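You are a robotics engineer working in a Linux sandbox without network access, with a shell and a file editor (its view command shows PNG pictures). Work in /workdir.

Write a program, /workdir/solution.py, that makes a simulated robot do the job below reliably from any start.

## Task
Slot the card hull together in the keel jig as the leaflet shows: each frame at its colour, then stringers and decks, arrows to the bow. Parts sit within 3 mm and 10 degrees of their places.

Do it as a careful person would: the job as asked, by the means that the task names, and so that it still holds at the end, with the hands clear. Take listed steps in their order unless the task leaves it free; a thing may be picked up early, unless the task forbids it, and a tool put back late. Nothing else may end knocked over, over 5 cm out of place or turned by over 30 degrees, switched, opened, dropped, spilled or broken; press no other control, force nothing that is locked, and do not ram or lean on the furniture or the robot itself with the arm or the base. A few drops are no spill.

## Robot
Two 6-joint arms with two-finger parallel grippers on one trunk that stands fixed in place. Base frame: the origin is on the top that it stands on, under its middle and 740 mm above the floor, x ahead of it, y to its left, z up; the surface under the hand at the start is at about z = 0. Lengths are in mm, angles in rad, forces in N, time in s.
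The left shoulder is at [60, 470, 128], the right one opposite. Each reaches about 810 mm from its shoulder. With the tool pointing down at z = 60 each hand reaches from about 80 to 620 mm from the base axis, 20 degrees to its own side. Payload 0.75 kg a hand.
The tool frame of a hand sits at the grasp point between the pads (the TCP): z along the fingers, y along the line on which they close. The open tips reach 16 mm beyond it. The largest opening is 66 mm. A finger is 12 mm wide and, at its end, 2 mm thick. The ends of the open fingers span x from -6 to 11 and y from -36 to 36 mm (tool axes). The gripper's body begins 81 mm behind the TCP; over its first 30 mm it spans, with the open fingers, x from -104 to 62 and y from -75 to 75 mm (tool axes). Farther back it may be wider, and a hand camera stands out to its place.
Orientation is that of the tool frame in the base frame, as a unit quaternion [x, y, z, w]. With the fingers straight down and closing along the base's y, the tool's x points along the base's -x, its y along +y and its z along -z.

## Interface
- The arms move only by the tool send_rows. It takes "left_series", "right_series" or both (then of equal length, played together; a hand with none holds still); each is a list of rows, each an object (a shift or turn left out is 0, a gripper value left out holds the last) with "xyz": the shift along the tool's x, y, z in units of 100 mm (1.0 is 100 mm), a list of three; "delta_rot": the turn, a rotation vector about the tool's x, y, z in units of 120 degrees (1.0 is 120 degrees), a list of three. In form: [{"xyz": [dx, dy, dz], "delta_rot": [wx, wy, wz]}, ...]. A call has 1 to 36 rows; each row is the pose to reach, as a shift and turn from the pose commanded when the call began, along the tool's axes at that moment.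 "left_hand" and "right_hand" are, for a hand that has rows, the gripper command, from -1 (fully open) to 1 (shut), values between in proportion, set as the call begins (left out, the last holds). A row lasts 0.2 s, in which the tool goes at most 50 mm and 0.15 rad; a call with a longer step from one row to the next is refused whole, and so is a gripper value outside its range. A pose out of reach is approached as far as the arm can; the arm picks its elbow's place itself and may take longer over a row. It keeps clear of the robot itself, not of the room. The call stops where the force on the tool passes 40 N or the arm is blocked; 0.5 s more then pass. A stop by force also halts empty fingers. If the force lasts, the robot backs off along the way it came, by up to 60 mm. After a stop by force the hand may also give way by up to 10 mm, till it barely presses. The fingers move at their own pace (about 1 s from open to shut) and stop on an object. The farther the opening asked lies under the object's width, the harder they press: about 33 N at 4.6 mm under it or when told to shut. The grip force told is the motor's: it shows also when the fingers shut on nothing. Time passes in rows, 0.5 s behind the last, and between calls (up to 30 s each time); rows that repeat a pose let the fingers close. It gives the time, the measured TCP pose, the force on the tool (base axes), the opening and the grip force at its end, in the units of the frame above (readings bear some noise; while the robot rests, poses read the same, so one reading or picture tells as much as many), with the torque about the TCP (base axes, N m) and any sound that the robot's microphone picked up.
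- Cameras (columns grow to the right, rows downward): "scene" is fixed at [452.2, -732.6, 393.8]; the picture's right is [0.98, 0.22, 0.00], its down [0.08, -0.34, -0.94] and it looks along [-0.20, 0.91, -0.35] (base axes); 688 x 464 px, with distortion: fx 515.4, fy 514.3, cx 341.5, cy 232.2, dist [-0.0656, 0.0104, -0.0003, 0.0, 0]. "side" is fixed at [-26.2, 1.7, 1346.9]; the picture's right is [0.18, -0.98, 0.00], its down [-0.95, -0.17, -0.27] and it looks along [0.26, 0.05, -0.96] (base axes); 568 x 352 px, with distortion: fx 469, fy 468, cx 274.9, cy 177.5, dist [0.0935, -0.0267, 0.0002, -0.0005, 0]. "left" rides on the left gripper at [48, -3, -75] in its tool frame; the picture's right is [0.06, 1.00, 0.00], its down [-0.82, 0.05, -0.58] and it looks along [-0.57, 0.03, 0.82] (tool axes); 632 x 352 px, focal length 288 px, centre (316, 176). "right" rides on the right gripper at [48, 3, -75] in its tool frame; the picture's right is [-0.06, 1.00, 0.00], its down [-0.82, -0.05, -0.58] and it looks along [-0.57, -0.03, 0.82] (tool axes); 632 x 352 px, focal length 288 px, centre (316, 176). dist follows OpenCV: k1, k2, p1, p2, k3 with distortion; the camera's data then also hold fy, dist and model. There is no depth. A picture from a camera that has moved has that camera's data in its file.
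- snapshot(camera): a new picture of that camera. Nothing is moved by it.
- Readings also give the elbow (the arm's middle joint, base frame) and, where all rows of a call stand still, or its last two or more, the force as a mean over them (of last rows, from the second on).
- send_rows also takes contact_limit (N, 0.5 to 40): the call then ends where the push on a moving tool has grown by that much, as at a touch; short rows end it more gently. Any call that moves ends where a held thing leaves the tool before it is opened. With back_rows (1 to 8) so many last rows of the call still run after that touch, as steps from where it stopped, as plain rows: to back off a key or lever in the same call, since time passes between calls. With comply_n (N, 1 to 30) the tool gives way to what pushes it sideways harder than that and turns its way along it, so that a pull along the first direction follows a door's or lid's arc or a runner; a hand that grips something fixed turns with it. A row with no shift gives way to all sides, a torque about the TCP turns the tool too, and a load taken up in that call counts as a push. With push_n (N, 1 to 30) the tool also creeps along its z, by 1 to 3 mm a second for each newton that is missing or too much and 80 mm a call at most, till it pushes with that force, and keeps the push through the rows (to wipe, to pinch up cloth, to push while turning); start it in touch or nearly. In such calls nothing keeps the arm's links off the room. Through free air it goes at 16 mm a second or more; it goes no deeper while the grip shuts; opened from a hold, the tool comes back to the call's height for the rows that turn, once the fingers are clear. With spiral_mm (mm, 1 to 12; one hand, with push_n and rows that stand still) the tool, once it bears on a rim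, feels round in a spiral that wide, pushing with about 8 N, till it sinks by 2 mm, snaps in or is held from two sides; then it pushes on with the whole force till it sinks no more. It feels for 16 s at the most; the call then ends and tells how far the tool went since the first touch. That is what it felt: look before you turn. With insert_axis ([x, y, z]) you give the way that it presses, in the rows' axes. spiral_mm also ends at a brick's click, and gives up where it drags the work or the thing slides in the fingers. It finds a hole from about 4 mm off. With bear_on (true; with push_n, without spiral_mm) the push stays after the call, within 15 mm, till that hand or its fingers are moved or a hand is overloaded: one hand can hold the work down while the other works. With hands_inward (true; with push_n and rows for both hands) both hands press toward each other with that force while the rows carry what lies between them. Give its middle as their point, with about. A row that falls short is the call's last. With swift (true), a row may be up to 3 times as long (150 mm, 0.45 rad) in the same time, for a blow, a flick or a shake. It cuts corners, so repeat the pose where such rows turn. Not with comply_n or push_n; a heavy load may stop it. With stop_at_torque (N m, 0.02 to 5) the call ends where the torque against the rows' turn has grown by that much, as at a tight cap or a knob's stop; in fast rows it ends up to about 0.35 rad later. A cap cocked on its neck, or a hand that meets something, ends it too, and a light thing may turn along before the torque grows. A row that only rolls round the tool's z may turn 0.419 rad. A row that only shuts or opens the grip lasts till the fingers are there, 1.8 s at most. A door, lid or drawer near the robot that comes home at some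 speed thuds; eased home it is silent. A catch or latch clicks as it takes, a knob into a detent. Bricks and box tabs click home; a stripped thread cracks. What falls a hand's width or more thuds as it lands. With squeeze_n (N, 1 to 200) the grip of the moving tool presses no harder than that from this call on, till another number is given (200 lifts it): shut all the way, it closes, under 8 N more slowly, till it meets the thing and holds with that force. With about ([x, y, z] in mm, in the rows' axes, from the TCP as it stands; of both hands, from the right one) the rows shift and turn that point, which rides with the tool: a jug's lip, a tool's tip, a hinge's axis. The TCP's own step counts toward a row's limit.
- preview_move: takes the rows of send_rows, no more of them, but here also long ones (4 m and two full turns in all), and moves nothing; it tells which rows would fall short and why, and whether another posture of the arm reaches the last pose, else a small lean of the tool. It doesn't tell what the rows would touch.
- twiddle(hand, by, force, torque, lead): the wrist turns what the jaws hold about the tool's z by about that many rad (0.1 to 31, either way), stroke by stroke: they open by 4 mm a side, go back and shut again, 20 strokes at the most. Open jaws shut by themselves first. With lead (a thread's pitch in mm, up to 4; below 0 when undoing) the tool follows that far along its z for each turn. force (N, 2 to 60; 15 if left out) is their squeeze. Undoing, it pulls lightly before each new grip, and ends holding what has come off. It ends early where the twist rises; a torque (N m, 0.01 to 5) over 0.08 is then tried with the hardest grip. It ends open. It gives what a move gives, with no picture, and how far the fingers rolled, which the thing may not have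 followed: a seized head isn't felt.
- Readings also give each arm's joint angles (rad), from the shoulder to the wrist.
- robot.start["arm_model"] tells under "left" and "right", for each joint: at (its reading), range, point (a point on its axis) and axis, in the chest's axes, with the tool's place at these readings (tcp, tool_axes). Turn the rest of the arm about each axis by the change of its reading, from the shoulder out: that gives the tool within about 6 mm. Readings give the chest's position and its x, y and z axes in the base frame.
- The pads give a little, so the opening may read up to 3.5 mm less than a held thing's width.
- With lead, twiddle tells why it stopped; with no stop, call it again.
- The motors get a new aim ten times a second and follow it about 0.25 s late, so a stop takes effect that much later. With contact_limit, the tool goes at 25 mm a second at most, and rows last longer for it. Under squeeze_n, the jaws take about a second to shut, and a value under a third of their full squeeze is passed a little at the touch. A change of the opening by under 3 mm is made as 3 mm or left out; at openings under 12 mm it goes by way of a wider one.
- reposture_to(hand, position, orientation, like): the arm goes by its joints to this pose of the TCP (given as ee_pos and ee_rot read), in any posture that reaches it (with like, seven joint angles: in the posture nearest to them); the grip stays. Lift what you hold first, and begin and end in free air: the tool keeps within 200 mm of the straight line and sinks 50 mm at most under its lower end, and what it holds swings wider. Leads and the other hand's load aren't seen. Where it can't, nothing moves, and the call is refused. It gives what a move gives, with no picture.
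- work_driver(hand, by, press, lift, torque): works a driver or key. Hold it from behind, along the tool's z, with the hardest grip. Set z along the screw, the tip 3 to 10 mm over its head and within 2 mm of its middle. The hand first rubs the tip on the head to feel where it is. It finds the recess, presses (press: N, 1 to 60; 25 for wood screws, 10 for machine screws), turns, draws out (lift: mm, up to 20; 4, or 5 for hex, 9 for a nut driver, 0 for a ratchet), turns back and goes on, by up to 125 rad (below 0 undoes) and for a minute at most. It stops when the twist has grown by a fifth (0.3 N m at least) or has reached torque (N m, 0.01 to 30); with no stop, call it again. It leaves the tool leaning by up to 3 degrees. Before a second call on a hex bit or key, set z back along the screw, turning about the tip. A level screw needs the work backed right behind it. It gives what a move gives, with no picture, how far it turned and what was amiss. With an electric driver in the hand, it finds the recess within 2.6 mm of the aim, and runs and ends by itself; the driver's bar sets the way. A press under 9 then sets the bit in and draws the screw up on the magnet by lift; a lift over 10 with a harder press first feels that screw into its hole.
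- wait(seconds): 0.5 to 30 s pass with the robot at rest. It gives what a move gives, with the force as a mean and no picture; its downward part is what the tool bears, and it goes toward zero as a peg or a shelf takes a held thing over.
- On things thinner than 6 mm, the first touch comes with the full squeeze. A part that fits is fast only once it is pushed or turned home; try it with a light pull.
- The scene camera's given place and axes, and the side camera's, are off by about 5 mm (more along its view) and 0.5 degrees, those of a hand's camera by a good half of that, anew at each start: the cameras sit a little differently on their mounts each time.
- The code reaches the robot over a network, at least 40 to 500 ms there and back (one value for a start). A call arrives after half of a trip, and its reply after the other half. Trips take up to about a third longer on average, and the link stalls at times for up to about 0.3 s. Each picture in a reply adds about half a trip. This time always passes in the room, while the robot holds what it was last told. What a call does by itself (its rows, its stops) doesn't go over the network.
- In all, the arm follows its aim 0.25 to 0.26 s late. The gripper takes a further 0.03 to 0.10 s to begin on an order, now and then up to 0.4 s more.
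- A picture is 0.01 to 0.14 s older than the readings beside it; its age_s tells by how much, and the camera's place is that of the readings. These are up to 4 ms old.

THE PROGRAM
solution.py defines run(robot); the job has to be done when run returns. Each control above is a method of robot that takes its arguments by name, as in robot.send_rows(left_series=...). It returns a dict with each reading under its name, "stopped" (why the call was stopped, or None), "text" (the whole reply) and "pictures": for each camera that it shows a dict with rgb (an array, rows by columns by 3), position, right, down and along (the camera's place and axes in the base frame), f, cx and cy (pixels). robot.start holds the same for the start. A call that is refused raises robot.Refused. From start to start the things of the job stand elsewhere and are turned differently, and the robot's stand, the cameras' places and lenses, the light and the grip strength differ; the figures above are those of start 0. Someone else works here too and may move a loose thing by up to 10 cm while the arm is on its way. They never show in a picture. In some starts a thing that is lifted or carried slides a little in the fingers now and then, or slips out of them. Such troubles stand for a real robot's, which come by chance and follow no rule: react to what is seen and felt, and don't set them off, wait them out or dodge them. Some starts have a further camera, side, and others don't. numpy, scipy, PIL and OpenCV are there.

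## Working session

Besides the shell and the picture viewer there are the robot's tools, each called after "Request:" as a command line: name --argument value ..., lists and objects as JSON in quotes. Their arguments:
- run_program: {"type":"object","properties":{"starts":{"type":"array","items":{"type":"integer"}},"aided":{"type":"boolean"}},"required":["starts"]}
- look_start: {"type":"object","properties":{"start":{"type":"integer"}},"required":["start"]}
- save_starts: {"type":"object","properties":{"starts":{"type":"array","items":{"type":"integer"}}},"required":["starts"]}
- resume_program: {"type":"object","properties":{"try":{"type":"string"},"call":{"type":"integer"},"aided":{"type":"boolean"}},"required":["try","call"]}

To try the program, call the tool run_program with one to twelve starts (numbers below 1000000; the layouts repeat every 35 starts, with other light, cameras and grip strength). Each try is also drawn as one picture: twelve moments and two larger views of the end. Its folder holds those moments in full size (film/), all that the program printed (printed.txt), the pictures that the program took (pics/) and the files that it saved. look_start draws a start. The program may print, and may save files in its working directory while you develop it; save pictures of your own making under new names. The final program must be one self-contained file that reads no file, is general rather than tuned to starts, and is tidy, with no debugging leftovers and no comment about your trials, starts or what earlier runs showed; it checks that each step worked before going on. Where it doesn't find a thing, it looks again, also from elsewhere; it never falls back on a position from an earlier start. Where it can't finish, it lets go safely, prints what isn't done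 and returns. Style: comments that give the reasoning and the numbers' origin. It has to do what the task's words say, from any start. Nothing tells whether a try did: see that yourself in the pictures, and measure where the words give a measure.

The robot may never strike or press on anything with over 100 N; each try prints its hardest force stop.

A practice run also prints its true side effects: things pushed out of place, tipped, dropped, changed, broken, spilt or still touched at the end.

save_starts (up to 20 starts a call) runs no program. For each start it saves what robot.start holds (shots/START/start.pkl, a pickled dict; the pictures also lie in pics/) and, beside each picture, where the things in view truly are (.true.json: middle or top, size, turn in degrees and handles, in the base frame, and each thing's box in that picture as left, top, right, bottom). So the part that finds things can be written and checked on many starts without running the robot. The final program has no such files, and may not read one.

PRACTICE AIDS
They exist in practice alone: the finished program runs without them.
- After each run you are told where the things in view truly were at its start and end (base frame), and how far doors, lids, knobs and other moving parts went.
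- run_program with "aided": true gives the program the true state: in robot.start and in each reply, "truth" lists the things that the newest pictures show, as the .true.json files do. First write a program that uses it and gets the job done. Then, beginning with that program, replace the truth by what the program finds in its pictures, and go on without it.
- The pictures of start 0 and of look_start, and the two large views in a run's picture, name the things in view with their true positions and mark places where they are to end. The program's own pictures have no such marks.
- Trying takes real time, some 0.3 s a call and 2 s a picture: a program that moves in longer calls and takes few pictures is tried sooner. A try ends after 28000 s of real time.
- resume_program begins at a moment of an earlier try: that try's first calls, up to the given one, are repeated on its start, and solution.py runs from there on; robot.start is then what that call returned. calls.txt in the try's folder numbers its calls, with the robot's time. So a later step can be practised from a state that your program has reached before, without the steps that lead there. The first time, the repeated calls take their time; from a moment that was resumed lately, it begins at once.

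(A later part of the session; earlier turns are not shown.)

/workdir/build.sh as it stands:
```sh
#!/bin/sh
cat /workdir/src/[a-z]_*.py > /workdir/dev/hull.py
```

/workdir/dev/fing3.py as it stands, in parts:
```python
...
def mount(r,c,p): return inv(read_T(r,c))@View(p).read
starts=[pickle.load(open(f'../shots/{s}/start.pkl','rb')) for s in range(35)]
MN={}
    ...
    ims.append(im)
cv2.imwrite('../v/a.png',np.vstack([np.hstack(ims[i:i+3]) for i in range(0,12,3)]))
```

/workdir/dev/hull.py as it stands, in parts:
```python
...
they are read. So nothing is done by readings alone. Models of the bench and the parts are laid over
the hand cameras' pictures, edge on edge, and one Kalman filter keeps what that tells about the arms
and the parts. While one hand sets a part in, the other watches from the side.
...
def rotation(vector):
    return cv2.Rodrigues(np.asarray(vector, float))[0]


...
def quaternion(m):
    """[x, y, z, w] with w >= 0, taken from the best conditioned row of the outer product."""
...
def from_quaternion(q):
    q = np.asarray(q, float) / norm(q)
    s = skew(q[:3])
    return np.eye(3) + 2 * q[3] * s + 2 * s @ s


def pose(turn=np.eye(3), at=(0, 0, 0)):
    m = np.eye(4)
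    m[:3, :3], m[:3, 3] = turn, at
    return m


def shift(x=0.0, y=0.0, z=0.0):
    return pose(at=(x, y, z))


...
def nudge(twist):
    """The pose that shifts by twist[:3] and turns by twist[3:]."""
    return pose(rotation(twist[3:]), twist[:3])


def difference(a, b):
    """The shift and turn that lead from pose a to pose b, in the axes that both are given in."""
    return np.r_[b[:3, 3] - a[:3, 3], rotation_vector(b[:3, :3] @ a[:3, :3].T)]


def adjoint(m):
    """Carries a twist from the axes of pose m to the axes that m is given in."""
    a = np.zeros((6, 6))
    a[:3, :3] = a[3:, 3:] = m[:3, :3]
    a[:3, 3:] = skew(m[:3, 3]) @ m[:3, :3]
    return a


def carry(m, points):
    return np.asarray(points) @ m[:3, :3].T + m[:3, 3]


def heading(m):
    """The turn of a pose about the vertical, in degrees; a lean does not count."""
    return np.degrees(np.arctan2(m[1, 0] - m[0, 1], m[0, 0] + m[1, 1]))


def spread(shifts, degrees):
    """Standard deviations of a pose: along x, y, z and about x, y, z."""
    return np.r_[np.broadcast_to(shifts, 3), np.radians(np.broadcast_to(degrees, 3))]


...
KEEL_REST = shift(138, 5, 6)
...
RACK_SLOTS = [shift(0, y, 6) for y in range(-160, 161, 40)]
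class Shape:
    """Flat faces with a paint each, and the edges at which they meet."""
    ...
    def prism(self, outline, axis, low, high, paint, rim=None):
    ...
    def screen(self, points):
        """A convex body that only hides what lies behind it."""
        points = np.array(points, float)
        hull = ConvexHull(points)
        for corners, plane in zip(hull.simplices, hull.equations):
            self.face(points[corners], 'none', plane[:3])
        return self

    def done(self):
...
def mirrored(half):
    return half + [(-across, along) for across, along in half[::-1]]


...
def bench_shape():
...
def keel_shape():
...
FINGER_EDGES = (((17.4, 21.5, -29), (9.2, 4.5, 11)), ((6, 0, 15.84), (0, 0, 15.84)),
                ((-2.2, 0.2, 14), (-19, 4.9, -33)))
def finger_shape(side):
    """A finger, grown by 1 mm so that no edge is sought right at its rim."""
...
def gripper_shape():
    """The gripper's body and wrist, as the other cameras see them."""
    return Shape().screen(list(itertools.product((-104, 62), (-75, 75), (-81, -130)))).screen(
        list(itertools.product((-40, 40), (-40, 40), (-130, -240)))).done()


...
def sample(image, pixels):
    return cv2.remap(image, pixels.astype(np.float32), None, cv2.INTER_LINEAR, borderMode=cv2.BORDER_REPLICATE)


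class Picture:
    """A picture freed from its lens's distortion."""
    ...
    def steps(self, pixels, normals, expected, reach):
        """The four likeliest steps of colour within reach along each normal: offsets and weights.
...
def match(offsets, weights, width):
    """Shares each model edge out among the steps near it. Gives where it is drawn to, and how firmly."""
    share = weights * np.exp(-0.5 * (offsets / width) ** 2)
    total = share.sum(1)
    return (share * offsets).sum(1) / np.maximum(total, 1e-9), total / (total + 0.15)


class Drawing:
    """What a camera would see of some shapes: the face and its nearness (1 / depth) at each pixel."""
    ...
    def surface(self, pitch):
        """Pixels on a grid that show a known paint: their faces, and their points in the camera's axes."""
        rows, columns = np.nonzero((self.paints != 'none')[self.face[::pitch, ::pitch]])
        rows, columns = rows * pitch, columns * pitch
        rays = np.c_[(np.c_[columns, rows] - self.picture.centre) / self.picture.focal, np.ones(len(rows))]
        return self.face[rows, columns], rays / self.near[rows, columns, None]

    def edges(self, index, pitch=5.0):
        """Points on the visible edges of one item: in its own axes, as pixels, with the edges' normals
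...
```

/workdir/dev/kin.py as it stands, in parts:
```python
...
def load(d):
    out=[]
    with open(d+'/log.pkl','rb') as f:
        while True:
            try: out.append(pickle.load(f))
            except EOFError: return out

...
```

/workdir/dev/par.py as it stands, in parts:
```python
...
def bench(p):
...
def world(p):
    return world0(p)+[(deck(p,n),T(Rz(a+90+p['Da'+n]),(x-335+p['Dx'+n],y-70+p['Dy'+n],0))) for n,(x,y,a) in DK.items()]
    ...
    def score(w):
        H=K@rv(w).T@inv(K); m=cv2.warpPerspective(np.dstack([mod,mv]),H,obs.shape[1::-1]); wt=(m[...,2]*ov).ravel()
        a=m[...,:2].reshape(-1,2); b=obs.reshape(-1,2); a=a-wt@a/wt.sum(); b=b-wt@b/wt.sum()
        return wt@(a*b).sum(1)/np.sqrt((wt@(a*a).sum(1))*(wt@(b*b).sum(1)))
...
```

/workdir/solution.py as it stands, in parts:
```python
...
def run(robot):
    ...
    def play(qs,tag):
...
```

```bash
cd /workdir/src; cat > d_world.py <<'E'


# ---------------------------------------------------------------- the filter

class Body:
    """A shape whose pose the filter keeps: on the bench or, while it has a holder, in that hand."""

    def __init__(self, world, name, shape):
        self.world, self.name, self.shape = world, name, shape
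        self.index = world.reserve(np.ones(6))
        self.anchor = self.holder = None  # no anchor: its place isn't known
        self.support = self.points = 0    # the share of its edge points that the last picture bore out

    def put(self, anchor, doubt, holder=None):
        self.anchor, self.holder = anchor, holder
        self.world.forget(self.index, doubt)

    def own(self):
        return self.anchor @ nudge(self.world.x[self.index])

    def locate(self):
        """Its pose on the bench, and the twist that each of the filter's states gives that."""
        frame, slopes = self.holder.locate() if self.holder else (np.eye(4), self.world.blank())
        place = frame @ self.own()
        slopes[:, self.index] = adjoint(place)
        return place, slopes

    @property
    def place(self):
        return self.locate()[0]


class FixedCamera:
    def __init__(self, world, picture):
        self.world, self.read = world, picture.read
        self.index = world.reserve(spread((5, 5, 10), 0.5))  # as far off as the task says

    def camera(self):
        base, slopes = self.world.base()
        place = base @ self.read @ nudge(self.world.x[self.index])
        slopes[:, self.index] = adjoint(place)
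        return place, slopes


def climb(score, covariance, random, counts, keep=25):
    """The best twist under a Gaussian prior, by drawing ever closer round the best draws.

    score(twists, stage) rates many twists at once; it should judge more sharply at later stages.
    """
    values, axes = np.linalg.eigh(covariance)
    scale = axes * np.sqrt(np.maximum(values, 0))
    best, scatter = np.zeros((1, 6)), 1.3 * np.eye(6)
    for stage, count in enumerate(counts):
        draws = best[random.integers(len(best), size=count)] + random.normal(size=(count, 6)) @ scatter
        draws[:len(best)] = best
        marks = score(draws @ scale.T, stage) - 0.003 * np.sum(draws**2, 1)
        best = draws[np.argsort(-marks)[:keep]]
        scatter = 0.5 * np.linalg.cholesky(np.cov(best.T) + 1e-5 * np.eye(6)).T
    return scale @ best[0]


class World:
    """What is known of the bench, the arms and the parts: one state x with its covariance."""

    def __init__(self):
        self.x, self.covariance = np.zeros(0), np.zeros((0, 0))
        self.random = np.random.default_rng(0)
        self.hands, self.parts = [], []
        # The search for the bench starts in the middle of what both arms reach, and is wide.
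        self.stand, self.index = shift(350, 50), self.reserve(spread((60, 80, 1), (0.15, 0.15, 4)))
        self.bench = Body(self, 'bench', bench_shape())
        self.bench.put(np.eye(4), np.full(6, 1e-5))

    def reserve(self, doubt):
        first, count = len(self.x), len(doubt)
        self.x, self.covariance = np.pad(self.x, (0, count)), np.pad(self.covariance, (0, count))
        index = np.arange(first, first + count)
        self.forget(index, doubt)
        return index

    def forget(self, index, doubt, kept=0.0):
        """Lets states fade to zero, where they have the given doubt; kept is the share that stays."""
        self.x[index] *= kept
        self.covariance[index] *= kept
        self.covariance[:, index] *= kept
        self.unsettle(index, doubt * np.sqrt(1 - kept**2))

    def unsettle(self, index, doubt):
        self.covariance[index, index] += doubt**2

    def blank(self):
        return np.zeros((6, len(self.x)))

    def base(self):
        """The robot's base in the bench frame, and its slopes."""
        slopes = self.blank()
        slopes[:, self.index] = -np.eye(6)
        return inv(self.stand @ nudge(self.x[self.index])), slopes

    def bodies(self):
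        return [self.bench] + [part for part in self.parts if part.anchor is not None]

    def draw(self, picture, viewer):
        screens = [item for hand in self.hands for item in hand.screens(hand is not viewer)]
        return Drawing(picture, viewer.camera()[0], [(body.shape, body.place) for body in self.bodies()] + screens)

    def relative(self, body, camera):
        """A body's pose in a camera's axes, and the slopes of that."""
        (place, slopes), back = body.locate(), inv(camera[0])
        return back @ place, adjoint(back) @ (slopes - camera[1])

    def jump(self, slopes, twist, covariance):
        """Takes the least unlikely step of the state that brings about a twist."""
        gain = covariance @ slopes.T
        self.x += gain @ solve(slopes @ gain + 1e-10 * np.eye(6), twist)

    def lock(self, picture, viewer):
        """Brings the model roughly onto a picture that it is far from, by the hues of whole faces."""
        camera = viewer.camera()
        drawing = Drawing(picture, camera[0], [(body.shape, body.place) for body in self.bodies()])
        faces, points = drawing.surface(4)
        # The table's far reaches are left out: the model knows nothing of what stands there.
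        near = (np.abs(carry(camera[0], points)[:, :2] + (25, 0)) < (215, 400)).all(1)
        chosen = self.random.permutation(np.flatnonzero(near))[:700]
        if len(chosen) < 100:
            return
        points, wanted = points[chosen].astype(np.float32), (drawing.hues[faces[chosen]] * (0.3, 1, 1)).astype(np.float32)
        screens = [item for hand in self.hands for item in hand.screens(hand is not viewer)]
        free = (Drawing(picture, camera[0], screens).face < 0).astype(np.float32)[..., None]
        free[[0, -1]] = free[:, [0, -1]] = 0
        blurs = (7, 5, 3.5, 2.5, 2, 1.5, 1.5)
        layers = {b: cv2.GaussianBlur(np.dstack([picture.hues * np.float32((0.3, 1, 1)) * free, free]), (0, 0), b)
                  for b in set(blurs)}

        def likeness(twists, stage):
            v, w = (part[:, None].astype(np.float32) for part in (twists[:, :3], twists[:, 3:]))
            step = v + np.cross(w, points)
            seen = sample(layers[blurs[stage]], picture.pixels(points + step + np.cross(w, step) / 2))
            weight = seen[..., 3:]
            seen, total = seen[..., :3] / np.maximum(weight, 0.05), weight.sum(1, keepdims=True) + 1
            a, b = (c - np.sum(weight * c, 1, keepdims=True) / total for c in (seen, wanted))
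            ab, aa, bb = (np.sum(weight * c, (1, 2)) for c in (a * b, a * a, b * b))
            return ab / np.sqrt(aa * bb + 1e-6) * np.minimum(1, total.ravel() / 250)

        slopes = self.relative(self.bench, camera)[1]
        twist = climb(likeness, slopes @ self.covariance @ slopes.T, self.random, (1500, 600, 400, 400, 300, 300, 300))
        self.jump(slopes, twist, self.covariance)

    def measure(self, picture, viewer, bodies, covariance, widest):
        """Seeks steps of colour across the model's edges, each body's as far as it is in doubt."""
        drawing, camera, found = self.draw(picture, viewer), viewer.camera(), []
        for index, body in enumerate(self.bodies()):
            if body in bodies and len(edges := drawing.edges(index)) and len(edges[0]):
                points, pixels, normals, expected, fellows = edges
                place, slopes = self.relative(body, camera)
                rows = picture.slopes(carry(place, points), normals)
                doubt = np.sqrt(np.sum(rows @ (slopes @ covariance @ slopes.T) * rows, 1))
                reach = int(np.clip(3 * np.percentile(doubt, 80) + 3, 3, widest))
                offsets, weights = picture.steps(pixels, normals, expected, reach)
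                # Points on one edge share its error in the model, so many count little more than a few.
                found.append(dict(body=body, points=points, pixels=pixels, normals=normals, offsets=offsets,
                                  weights=weights, worth=1 / (1 + fellows / 10), rows=rows, slopes=slopes, doubt=doubt))
        return found

    def search(self, found, covariance):
        """Moves the bodies together to where most of their edges meet a step, whatever lies between."""
        rows, offsets, weights, worth, doubt = (np.concatenate([f[key] for f in found]).astype(np.float32)
                                                for key in ('rows', 'offsets', 'weights', 'worth', 'doubt'))
        if len(rows) < 8:
            return
        some = self.random.choice(len(rows), min(len(rows), 250), replace=False, p=worth / worth.sum())
        rows, offsets, weights = rows[some], offsets[some].T, weights[some].T
        widths = np.geomspace(np.clip(0.5 * np.median(doubt), 1, 3), 0.8, 5).tolist()

        def met(twists, stage):
            moved = twists.astype(np.float32) @ rows.T
            return np.max([w / (1 + ((o - moved) / widths[stage]) ** 2) for o, w in zip(offsets, weights)], 0).mean(1)

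        slopes = found[0]['slopes']
        self.jump(slopes, climb(met, slopes @ covariance @ slopes.T, self.random, (1200, 500, 300, 300, 300)), covariance)

    def refine(self, picture, viewer, found, prior, widths):
        """Gauss-Newton steps on the edges and the prior. Gives the covariance that results."""
        known = information = inv(self.covariance)
        for width in widths:
            camera, information, pull = viewer.camera(), known.copy(), known @ (prior - self.x)
            for f in found:
                place, slopes = self.relative(f['body'], camera)
                points = carry(place, f['points'])
                gone = np.sum((picture.pixels(points) - f['pixels']) * f['normals'], 1)
                miss, firm = match(f['offsets'] - gone[:, None], f['weights'], width)
                f['body'].support, f['body'].points = np.average(firm, weights=f['worth']), len(firm)
                rows = picture.slopes(points, f['normals'])
                weighted = rows.T * firm * f['worth'] / width**2
                information += slopes.T @ (weighted @ rows) @ slopes
                pull += slopes.T @ (weighted @ miss)
            self.x += solve(information, pull)
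        return inv(information)

    def see(self, picture, viewer, doubtful=(), far=False):
        """Takes a picture in; tells if it fitted. The doubtful bodies are sought once the rest is in place."""
        prior, bodies = self.x.copy(), self.bodies()
        for body in bodies:
            body.support = body.points = 0
        steady = [body for body in bodies if body not in doubtful and body.holder in (None, )]
        covariance = self.covariance
        if far:
            self.lock(picture, viewer)
            slopes = self.relative(self.bench, viewer.camera())[1]
            covariance = inv(inv(covariance) + slopes.T @ np.diag(spread(6, 1) ** -2) @ slopes)
        found = self.measure(picture, viewer, steady, covariance, 14)
        if found:
            self.search(found, covariance)
            if far:
                found = self.measure(picture, viewer, steady, covariance, 5)
            covariance = self.refine(picture, viewer, found, prior, (1.5, 1.5, 1, 1))
        for f in self.measure(picture, viewer, doubtful, covariance, 24) if doubtful else ():
            self.search([f], covariance)
        self.found = self.measure(picture, viewer, bodies, covariance, 4)
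        covariance = self.refine(picture, viewer, self.found, prior, (1.5, 1.2, 1, 0.8, 0.8, 0.8))
        if self.bench.points > 30 and self.bench.support < 0.35:
            self.x = prior
            return False
        self.covariance = (covariance + covariance.T) / 2
        return True
E
cat > e_hand.py <<'E'


# ---------------------------------------------------------------- the arms

JOINTS = [0, 1, 3, 4, 5, 6]  # the third of the seven readings is no joint
WANDER = spread(1.5, 0.4)    # what the joints' zero errors leave unexplained of a hand's pose


class Chain:
    """An arm's joints, from the robot's own description of them."""

    def __init__(self, model, chest):
        self.zero, self.limits = np.array(model['at'])[JOINTS], np.array(model['range'])[JOINTS]
        self.points, axes = carry(chest, np.array(model['point'])[JOINTS]), np.array(model['axis'])[JOINTS] @ chest[:3, :3].T
        self.axes = axes / norm(axes, axis=1, keepdims=True)
        self.tool = chest @ pose(from_quaternion(quaternion(np.array(model['tool_axes']).T)), model['tcp'])

    def forward(self, q):
        """The tool's pose, and the joints' places and axes."""
        m, places, axes = np.eye(4), [], []
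        for point, axis, angle in zip(self.points, self.axes, q - self.zero):
            places.append(m[:3, :3] @ point + m[:3, 3])
            axes.append(m[:3, :3] @ axis)
            r = rotation(axis * angle)
            m = m @ pose(r, point - r @ point)
        return m @ self.tool, np.array(places), np.array(axes)

    def inverse(self, goal, q):
        """The joints for a pose, on from those given; None if it is out of reach."""
        for _ in range(25):
            now, places, axes = self.forward(q)
            miss = difference(now, goal)
            if norm(miss[:3]) < 0.02 and norm(miss[3:]) < 1e-4:
                return q
            step = solve(np.vstack([np.cross(axes, now[:3, 3] - places).T, axes.T]) + 1e-9 * np.eye(6), miss)
            q = q + step * min(1, 0.5 / np.abs(step).max())
            if q[2] < self.limits[2, 0]:
                break
        return None

    def room(self, q):
        """How far the nearest joint is from its stop, the wrist from being straight, or the elbow nearly so."""
        return min(np.min(q - self.limits[:, 0]), np.min(self.limits[:, 1] - q), q[4] - 0.15, (q[2] - 0.15) / 2)


def mount_from_fingers(picture, mount, opening):
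    """The camera's pose in the tool frame, from the outline of the open fingers against the bench."""
    lines = [np.linspace(a, b, 4 + int(norm(np.subtract(a, b)) / 2.5)) + (0, opening / 2, 0) for a, b in FINGER_EDGES]
    lines += [line[::-1] * (1, -1, 1) for line in lines]

    def outline(camera):
        pixels = [picture.pixels(carry(inv(camera), line)) for line in lines]
        runs = [(u[-1] - u[0]) / norm(u[-1] - u[0]) for u in pixels]
        normals = [np.tile((-run[1], run[0]), (len(u), 1)) for run, u in zip(runs, pixels)]
        return carry(inv(camera), np.vstack(lines)), np.vstack(pixels), np.vstack(normals)

    # First a grid of shifts, four times as wide as the mounts scatter: it gets brighter across the outline.
    light = cv2.GaussianBlur(np.log(picture.smooth.max(2) + 15), (0, 0), 1.5)
    slope = np.dstack([cv2.Sobel(light, -1, 1, 0), cv2.Sobel(light, -1, 0, 1)]) / 8
    points, _, normals = outline(mount)
    shifts = np.array(list(itertools.product(np.linspace(-8, 8, 23), np.linspace(-8, 8, 23), np.linspace(-14, 14, 21))))
    marks = np.tanh(np.sum(sample(slope, picture.pixels(points - shifts[:, None])) * normals, 2) / 0.08).mean(1)
    error = np.r_[shifts[marks.argmax()], 0, 0, 0]
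    known = np.diag(spread((2, 2, 4), 0.2) ** -2)
    for width in (3, 2, 1.5, 1, 0.8, 0.8):
        points, pixels, normals = outline(mount @ nudge(error))
        miss, firm = match(*picture.steps(pixels, normals, np.tile((2.0, 0, 0), (len(pixels), 1)), 5), width)
        rows = -picture.slopes(points, normals)
        error += solve(rows.T * firm @ rows + known, rows.T @ (firm * miss) - known @ error)
    return mount @ nudge(error), firm.mean()


class Hand:
    """One arm: where it truly is, by its readings and the filter, and what it was last told."""

    def __init__(self, world, name, start):
        self.world, self.name, self.side = world, name, 1 if name == 'left' else -1
        chest = pose(from_quaternion(quaternion(np.array(start['chest axes']).T)), start['chest position'])
        self.chain = Chain(start['arm_model'][name], chest)
        self.zeros = world.reserve(np.full(6, 0.04))  # they turn the tool by the task's 2 to 6 degrees
        self.wander = world.reserve(WANDER)
        self.fingers, self.gripper = [finger_shape(side) for side in (-1, 1)], gripper_shape()
        self.sent = self.held = self.seen_at = self.cache = None
        self.lag = np.zeros(6)  # what the joints trail by, beyond what play() expects
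        self.take(start)
        self.mount = inv(self.read) @ Picture(start['pictures'][name]).read

    def take(self, reply):
        self.read = pose(from_quaternion(reply[self.name + '_ee_rot']), reply[self.name + '_ee_pos'])
        self.opening = reply[self.name + '_opening']
        # The joint readings come in steps of 1.5 mrad; the pose is read more finely.
        coarse = np.array(reply[self.name + '_joint angles'])[JOINTS]
        fine = self.chain.inverse(self.read, coarse)
        self.q = coarse if fine is None else fine

    def age(self):
        """Lets the filter know how far the arm has moved since it last took part in a picture."""
        if self.seen_at is not None:
            gone = difference(self.seen_at, self.read)
            gone = np.hypot(norm(gone[:3]), 150 * norm(gone[3:]))
            self.world.forget(self.wander, WANDER, min(0.995, np.exp(-0.5 * (gone / 120) ** 2)))
        self.seen_at = self.read

    def locate(self):
        """The tool's pose on the bench, and its slopes."""
        x = self.world.x
        key = np.r_[self.q, x[self.world.index], x[self.zeros], x[self.wander], len(x)].tobytes()
        if self.cache is None or self.cache[0] != key:
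            base, slopes = self.world.base()
            tool, places, axes = self.chain.forward(self.q + x[self.zeros])
            tool = base @ tool @ nudge(x[self.wander])
            slopes[:, self.zeros] = adjoint(base) @ np.vstack([np.cross(places, axes).T, axes.T])
            slopes[:, self.wander] = adjoint(tool)
            self.cache = key, tool, slopes
        return self.cache[1], self.cache[2].copy()

    @property
    def tool(self):
        return self.locate()[0]

    def camera(self):
        tool, slopes = self.locate()
        return tool @ self.mount, slopes

    def screens(self, whole):
        fingers = [(shape, self.tool @ shift(y=side * self.opening / 2)) for shape, side in zip(self.fingers, (-1, 1))]
        return fingers + [(self.gripper, self.tool)] * whole
E
../build.sh; cd ../dev; cat > dbg.py <<'E'
from hull import *
def overlay(picture,found,world=None,viewer=None,sc=2):
    im=cv2.resize(np.ascontiguousarray(picture.rgb[:,:,::-1]),None,fx=sc,fy=sc,interpolation=cv2.INTER_CUBIC)
    cam=viewer.camera()
    for f in found:
        place,_=world.relative(f['body'],cam); u=picture.pixels(carry(place,f['points']))
        gone=np.sum((u-f['pixels'])*f['normals'],1); r,w=match(f['offsets']-gone[:,None],f['weights'],0.8)
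        for p,n,k in zip(u,f['normals'],w):
            c=(0,255,0) if k>0.5 else (255,0,255)
            t=np.array([n[1],-n[0]])*1.2; a=((p+t+0.5)*sc-0.5)*16; b=((p-t+0.5)*sc-0.5)*16
            cv2.line(im,tuple(a.astype(int)),tuple(b.astype(int)),c,1,cv2.LINE_AA,4)
    return im
def sheet(ims,cols,out):
    h=max(i.shape[0] for i in ims); w=max(i.shape[1] for i in ims)
    ims=[cv2.copyMakeBorder(i,0,h-i.shape[0],0,w-i.shape[1],0) for i in ims]
    while len(ims)%cols: ims.append(np.zeros_like(ims[0]))
    cv2.imwrite(out,np.vstack([np.hstack(ims[i:i+cols]) for i in range(0,len(ims),cols)]))
E
cat > t3.py <<'E'
from dbg import *; import pickle,json,time,sys
np.set_printoptions(suppress=True,linewidth=220,precision=1)
ims=[]
for s in range(35):
    st=pickle.load(open(f'../shots/{s}/start.pkl','rb')); tr=json.load(open(f'../shots/{s}/pics/000_side.true.json'))
    if s==0: print(tr if isinstance(tr,dict) else tr[:2])
    things=tr['things'] if isinstance(tr,dict) else tr
    o=[t for t in things if t['name']=='black frame'][0]['middle']
    t0=time.time(); w=World(); w.hands=[Hand(w,n,st) for n in('left','right')]; out=[]
    for h in w.hands:
        m,q=mount_from_fingers(Picture(st['pictures'][h.name]),h.mount,h.opening); out.append(round(q,2)); h.mount=m
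    blank=Shape().prism(mirrored([(25,0),(46,50)]),1,-2,2,'none').done()
    for sl in RACK_SLOTS:
        b=Body(w,'f',Shape().screen([(x,y,z) for x,z in mirrored([(25,0),(46,50)]) for y in(-2,2)]).done()); b.put(sl,spread(.1,.1)); w.parts.append(b)
    b=Body(w,'keel',keel_shape()); b.put(KEEL_REST,spread(1,.5)); w.parts.append(b)
    p=Picture(st['pictures']['scene']); c=FixedCamera(w,p); t1=time.time(); ok=w.see(p,c,far=True); B=inv(w.base()[0])
    print(s,out,ok,round(w.bench.support,2),B[:2,3]-o[:2],round(heading(B),1),end=' | ')
    if s<6: ims.append(overlay(p,w.found,w,c,1))
    t2=time.time()
    for h in w.hands:
        p=Picture(st['pictures'][h.name]); ok=w.see(p,h,far=True); print(ok,round(w.bench.support,2),w.bench.points,round(b.support,2),np.degrees(difference(w.base()[0]@h.read,h.tool)[3:]),end=' | ')
        if s<6: ims.append(overlay(p,w.found,w,h,1))
    print(np.round([t1-t0,t2-t1,time.time()-t2],1))
sheet(ims,3,'../v/a.png')
E
python t3.py
```

```text
{'time_s': 0.0, 'things': [{'name': 'keel', 'centre': [523.0, 75.0, 36.0], 'size': [420.0, 4.0, 60.0], 'yaw': -90.0, 'tilt': 0, 'foot_top_z': [6.0, 66.0], 'box': [214, 100, 354, 131]}, {'name': 'red frame', 'centre': [385.0, 30.0, 31.0], 'size': [4.0, 42.0, 50.0], 'yaw': -90.0, 'tilt': 0, 'foot_top_z': [6.0, 56.0], 'box': [289, 152, 293, 167]}, {'name': 'orange frame', 'centre': [385.0, 190.0, 31.0], 'size': [4.0, 64.0, 50.0], 'yaw': -90.0, 'tilt': 0, 'foot_top_z': [6.0, 56.0], 'box': [234, 153, 239, 161]}, {'name': 'yellow frame', 'centre': [385.0, -50.0, 31.0], 'size': [4.0, 78.0, 50.0], 'yaw': -90.0, 'tilt': 0, 'foot_top_z': [6.0, 56.0], 'box': [315, 151, 321, 177]}, {'name': 'green frame', 'centre': [385.0, 110.0, 31.0], 'size': [4.0, 88.0, 50.0], 'yaw': -90.0, 'tilt': 0, 'foot_top_z': [6.0, 56.0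], 'box': [260, 161, 264, 169]}, {'name': 'teal frame', 'centre': [385.0, 230.0, 31.0], 'size': [4.0, 92.0, 50.0], 'yaw': -90.0, 'tilt': 0, 'foot_top_z': [6.0, 56.0], 'box': [219, 157, 224, 163]}, {'name': 'blue frame', 'centre': [385.0, -90.0, 31.0], 'size': [4.0, 92.0, 50.0], 'yaw': -90.0, 'tilt': 0, 'foot_top_z': [6.0, 56.0], 'box': [328, 167, 332, 182]}, {'name': 'purple frame', 'centre': [385.0, 150.0, 31.0], 'size': [4.0, 90.0, 50.0], 'yaw': -90.0, 'tilt': 0, 'foot_top_z': [6.0, 56.0], 'box': [247, 142, 254, 168]}, {'name': 'pink frame', 'centre': [385.0, -10.0, 31.0], 'size': [4.0, 84.0, 50.0], 'yaw': -90.0, 'tilt': 0, 'foot_top_z': [6.0, 56.0], 'box': [302, 147, 307, 176]}, {'name': 'black frame', 'centre': [385.0, 70.0, 31.0], 'size': [4.0, 76.0, 50.0], 'yaw': -90.0, 'tilt': 0, 'foot_top_z': [6.0, 56.0], 'box': [274, 144, 280, 170]}, {'name': 'stringer', 'centre': [459.0, 70.0, 14.0], 'size': [285.0, 4.0, 16.0], 'yaw': -90.0, 'tilt': 0, 'foot_top_z': [6.0, 22.0], 'box': [268, 135, 326, 147]}, {'name': 'stringer', 'centre': [491.0, 63.0, 14.0], 'size': [285.0, 4.0, 16.0], 'yaw': -90.0, 'tilt': 0, 'foot_top_z': [6.0, 22.0], 'box': [255, 122, 332, 137]}, {'name': 'bow deck', 'centre': [378.0, -201.0, 10.0], 'size': [104.0, 63.0, 19.0], 'yaw': -116.0, 'tilt': 0, 'foot_top_z': [0.0, 19.0], 'box': [355, 169, 386, 198]}, {'name': 'fore deck', 'centre': [395.0, 367.0, 10.0], 'size': [124.0, 92.0, 19.0], 'yaw': 103.0, 'tilt': 0, 'foot_top_z': [0.0, 19.0], 'box': [160, 129, 200, 151]}, {'name': 'middle deck', 'centre': [161.0, -228.0, 10.0], 'size': [82.0, 92.0, 19.0], 'yaw': 58.0, 'tilt': 0, 'foot_top_z': [0.0, 19.0], 'box': [346, 232, 390, 277]}, {'name': 'stern deck', 'centre': [110.0, 288.0, 10.0], 'size': [102.0, 90.0, 19.0], 'yaw': 93.0, 'tilt': 0, 'foot_top_z': [0.0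, 19.0], 'box': [164, 224, 205, 258]}]}Traceback (most recent call last):
  File "/workdir/dev/t3.py", line 8, in <module>
    o=[t for t in things if t['name']=='black frame'][0]['middle']
      ~~~~~~~~~~~~~~~~~~~~~~~~~~~~~~~~~~~~~~~~~~~~~~~~~~^^^^^^^^^^
KeyError: 'middle'
```

```bash
cd /workdir/dev; sed -i "s/    if s==0: print.*//; s/o=\[t for t in things if t\['name'\]=='black frame'\]\[0\]\['middle'\]/o=[t for n in('side','scene','left') for t in json.load(open(f'..\/shots\/{s}\/pics\/000_{n}.true.json'))['things'] if t['name']=='black frame'][0]['centre']/" t3.py; OMP_NUM_THREADS=1 python t3.py
```

```text
0 [np.float64(0.77), np.float64(0.79)] True 0.7 [-4.8  6.9] 0.0 | True 0.66 542 0.72 [-1.6  0.1  1.8] | True 0.68 421 0.68 [ 2.6  3.7 -3.5] | [0.3 0.6 1. ]
1 [np.float64(0.79), np.float64(0.83)] True 0.68 [-2.8 -4.3] -0.0 | True 0.65 519 0.75 [ 1.3 -3.5 -2.1] | True 0.72 296 0.76 [-3.6 -1.7  2.9] | [0.2 0.5 0.9]
2 [np.float64(0.76), np.float64(0.83)] True 0.65 [-3.5  7.9] 0.2 | True 0.6 493 0.72 [-3.2  1.9 -2.5] | True 0.66 512 0.78 [ 0.1 -1.2 -3.5] | [0.2 0.5 1. ]
3 [np.float64(0.84), np.float64(0.85)] True 0.71 [ 3.4 -2.5] -0.2 | True 0.66 569 0.73 [ 2.6 -0.7 -2.6] | True 0.66 258 0.75 [ 0.8 -2.1 -1.4] | [0.2 0.5 1.1]
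4 [np.float64(0.85), np.float64(0.78)] True 0.69 [ -5.9 -16.7] 0.1 | True 0.67 546 0.74 [-1.   1.7 -0.6] | True 0.66 450 0.76 [ 2.3  1.1 -0.3] | [0.2 0.5 1. ]
5 [np.float64(0.83), np.float64(0.82)] True 0.7 [-1.8  6.2] -0.2 | True 0.65 563 0.74 [-0.9  1.9 -3. ] | True 0.64 482 0.7 [-0.9  1.4 -0.7] | [0.2 0.5 1. ]
6 [np.float64(0.85), np.float64(0.84)] True 0.67 [5.6 2.9] -0.4 | True 0.68 582 0.76 [-1.2  2.3 -2.9] | True 0.68 533 0.79 [-0.2  3.7 -5.9] | [0.2 0.5 1. ]
7 [np.float64(0.84), np.float64(0.84)] True 0.7 [1.  3.6] -0.0 | True 0.67 540 0.74 [ 2.1 -2.9 -4. ] | True 0.45 453 0.72 [-1.4 -2.4  0.5] | [0.2 0.5 1. ]
8 [np.float64(0.86), np.float64(0.76)] True 0.65 [ 7.1 -2.3] -0.0 | True 0.69 483 0.78 [ 1.4 -0.5  0.4] | True 0.66 404 0.7 [-0.2  2.9  2.6] | [0.2 0.6 0.9]
9 [np.float64(0.84), np.float64(0.84)] True 0.48 [ 2.7 11.1] -0.9 | True 0.63 570 0.68 [ 2.4 -1.9  1.8] | True 0.68 343 0.71 [-0.   2.4 -0.2] | [0.2 0.5 1. ]
10 [np.float64(0.83), np.float64(0.84)] True 0.69 [-5.1 -8.9] -0.1 | True 0.64 532 0.68 [-1.1  0.4  1.2] | True 0.68 543 0.74 [ 2.   1.3 -4. ] | [0.2 0.7 1. ]
11 [np.float64(0.8), np.float64(0.83)] True 0.68 [-4.9  6.9] 0.5 | True 0.7 549 0.73 [-2.1 -2.8 -1.9] | True 0.66 378 0.77 [ 3.  -1.1  0.6] | [0.2 0.5 1.1]
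12 [np.float64(0.84), np.float64(0.85)] True 0.72 [ 5.8 -5.5] -0.3 | True 0.65 361 0.7 [ 0.6  0.4 -1.6] | True 0.69 415 0.75 [ 3.3  0.5 -4.7] | [0.3 0.5 1. ]
13 [np.float64(0.84), np.float64(0.86)] True 0.69 [-5.6  2.2] 0.2 | True 0.66 559 0.75 [-0.3  1.9  1.5] | True 0.68 281 0.76 [5.  2.2 1.2] | [0.3 0.5 1. ]
14 [np.float64(0.85), np.float64(0.86)] True 0.7 [ 4.2 -3.2] -0.2 | True 0.69 549 0.72 [-1.1 -2.6 -0.1] | True 0.69 468 0.76 [-1.4 -0.8 -1.1] | [0.2 0.5 1. ]
15 [np.float64(0.77), np.float64(0.79)] True 0.7 [-5.5 -2.8] -0.1 | True 0.66 620 0.74 [ 1.5  2.5 -0.6] | True 0.7 395 0.79 [ 3.3 -1.   2.9] | [0.3 0.5 1. ]
16 [np.float64(0.85), np.float64(0.81)] True 0.69 [-1.7 -1. ] -0.1 | True 0.62 560 0.71 [ 4.3 -0.8  0.7] | True 0.7 382 0.73 [-0.5  1.9  1.1] | [0.2 0.5 1. ]
17 [np.float64(0.85), np.float64(0.86)] True 0.64 [-4.1  3.9] 0.2 | True 0.66 534 0.77 [ 0.5 -2.3  0.3] | True 0.67 348 0.78 [ 2.1 -0.3 -1.7] | [0.2 0.5 1. ]
18 [np.float64(0.86), np.float64(0.83)] True 0.65 [5.4 2.1] -0.1 | True 0.7 514 0.77 [ 3.1 -0.3 -0.2] | True 0.68 491 0.74 [ 0.  -1.3  0.8] | [0.2 0.5 1. ]
19 [np.float64(0.77), np.float64(0.84)] True 0.68 [1.4 0.5] 0.3 | True 0.68 519 0.78 [-2.4  1.9 -1.8] | True 0.69 496 0.76 [ 0.3  2.9 -1.9] | [0.2 0.5 1. ]
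20 [np.float64(0.83), np.float64(0.8)] True 0.67 [2.  5.2] 0.0 | True 0.64 557 0.72 [-1.1  0.9 -0.4] | True 0.71 454 0.79 [ 0.9  3.2 -3.4] | [0.2 0.5 1. ]
21 [np.float64(0.79), np.float64(0.82)] True 0.68 [3.6 1. ] -0.6 | True 0.66 502 0.73 [-0.4  1.9 -1.6] | True 0.67 482 0.76 [-0.2 -2.5 -1.5] | [0.2 0.5 1. ]
22 [np.float64(0.84), np.float64(0.83)] True 0.68 [ 1.  -5.9] 0.0 | True 0.68 523 0.74 [-2.1  1.3 -2.2] | True 0.72 539 0.78 [-1.3 -0.6 -1.4] | [0.2 0.5 1. ]
23 [np.float64(0.86), np.float64(0.81)] True 0.65 [2.3 0.5] 0.0 | True 0.66 575 0.73 [ 1.  -3.   0.4] | True 0.72 551 0.79 [ 1.7  0.6 -2.4] | [0.2 0.5 1. ]
24 [np.float64(0.84), np.float64(0.82)] True 0.7 [4. 6.] -0.1 | True 0.67 542 0.72 [ 0.  -0.8 -1.8] | True 0.67 497 0.74 [ 1.2  1.  -0.1] | [0.2 0.5 1. ]
25 [np.float64(0.79), np.float64(0.86)] True 0.68 [-8.6 -3.4] 0.1 | True 0.63 499 0.68 [-0.9  1.2 -4.5] | True 0.7 395 0.77 [-3.1 -1.5  0.5] | [0.2 0.6 1. ]
26 [np.float64(0.83), np.float64(0.84)] True 0.7 [-5.5 -4. ] 0.1 | True 0.72 372 0.72 [-0.7  0.2  0.2] | True 0.68 406 0.75 [ 1.5 -2.3 -1.2] | [0.2 0.5 1. ]
27 [np.float64(0.76), np.float64(0.81)] True 0.68 [0.6 0.5] 0.1 | True 0.66 535 0.75 [-1.  -1.9 -2.1] | True 0.66 473 0.73 [-0.2  0.3 -0.6] | [0.2 0.5 1.1]
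28 [np.float64(0.82), np.float64(0.85)] True 0.7 [2.  0.4] -0.1 | True 0.71 479 0.75 [1.3 0.4 2.8] | True 0.64 391 0.7 [ 0.2 -3.9 -3.7] | [0.2 0.5 1. ]
29 [np.float64(0.85), np.float64(0.86)] True 0.65 [-2.1 -0.6] -0.2 | True 0.64 496 0.75 [ 1.6 -2.  -1.6] | True 0.67 484 0.78 [-2.2 -1.2 -1.1] | [0.3 0.5 1. ]
30 [np.float64(0.84), np.float64(0.85)] True 0.69 [ 4.7 -3.2] -0.1 | True 0.68 533 0.77 [-0.1 -1.6 -0.2] | True 0.7 406 0.76 [-0.5  0.5  0.6] | [0.2 0.5 1. ]
31 [np.float64(0.79), np.float64(0.84)] True 0.69 [ 1.4 -4. ] -0.0 | True 0.66 571 0.74 [-0.5  0.6  1.8] | True 0.69 398 0.78 [-0.6  1.1 -5.6] | [0.2 0.5 1. ]
32 [np.float64(0.85), np.float64(0.85)] True 0.69 [-7.1  3.1] 0.1 | True 0.7 474 0.76 [-3.5  2.6  1.4] | True 0.68 471 0.75 [-1.6 -2.  -2. ] | [0.2 0.5 1.1]
33 [np.float64(0.83), np.float64(0.83)] True 0.65 [ 8.4 -4.9] -0.7 | True 0.66 515 0.73 [0.3 0.  0.8] | True 0.69 502 0.76 [ 1.7 -1.  -0.7] | [0.2 0.5 1.1]
34 [np.float64(0.84), np.float64(0.84)] True 0.72 [-3.9 -3.1] 0.4 | True 0.68 474 0.77 [-0.1  0.1 -0.3] | True 0.71 306 0.79 [-3.8 -1.   2.1] | [0.3 0.6 1. ]
```

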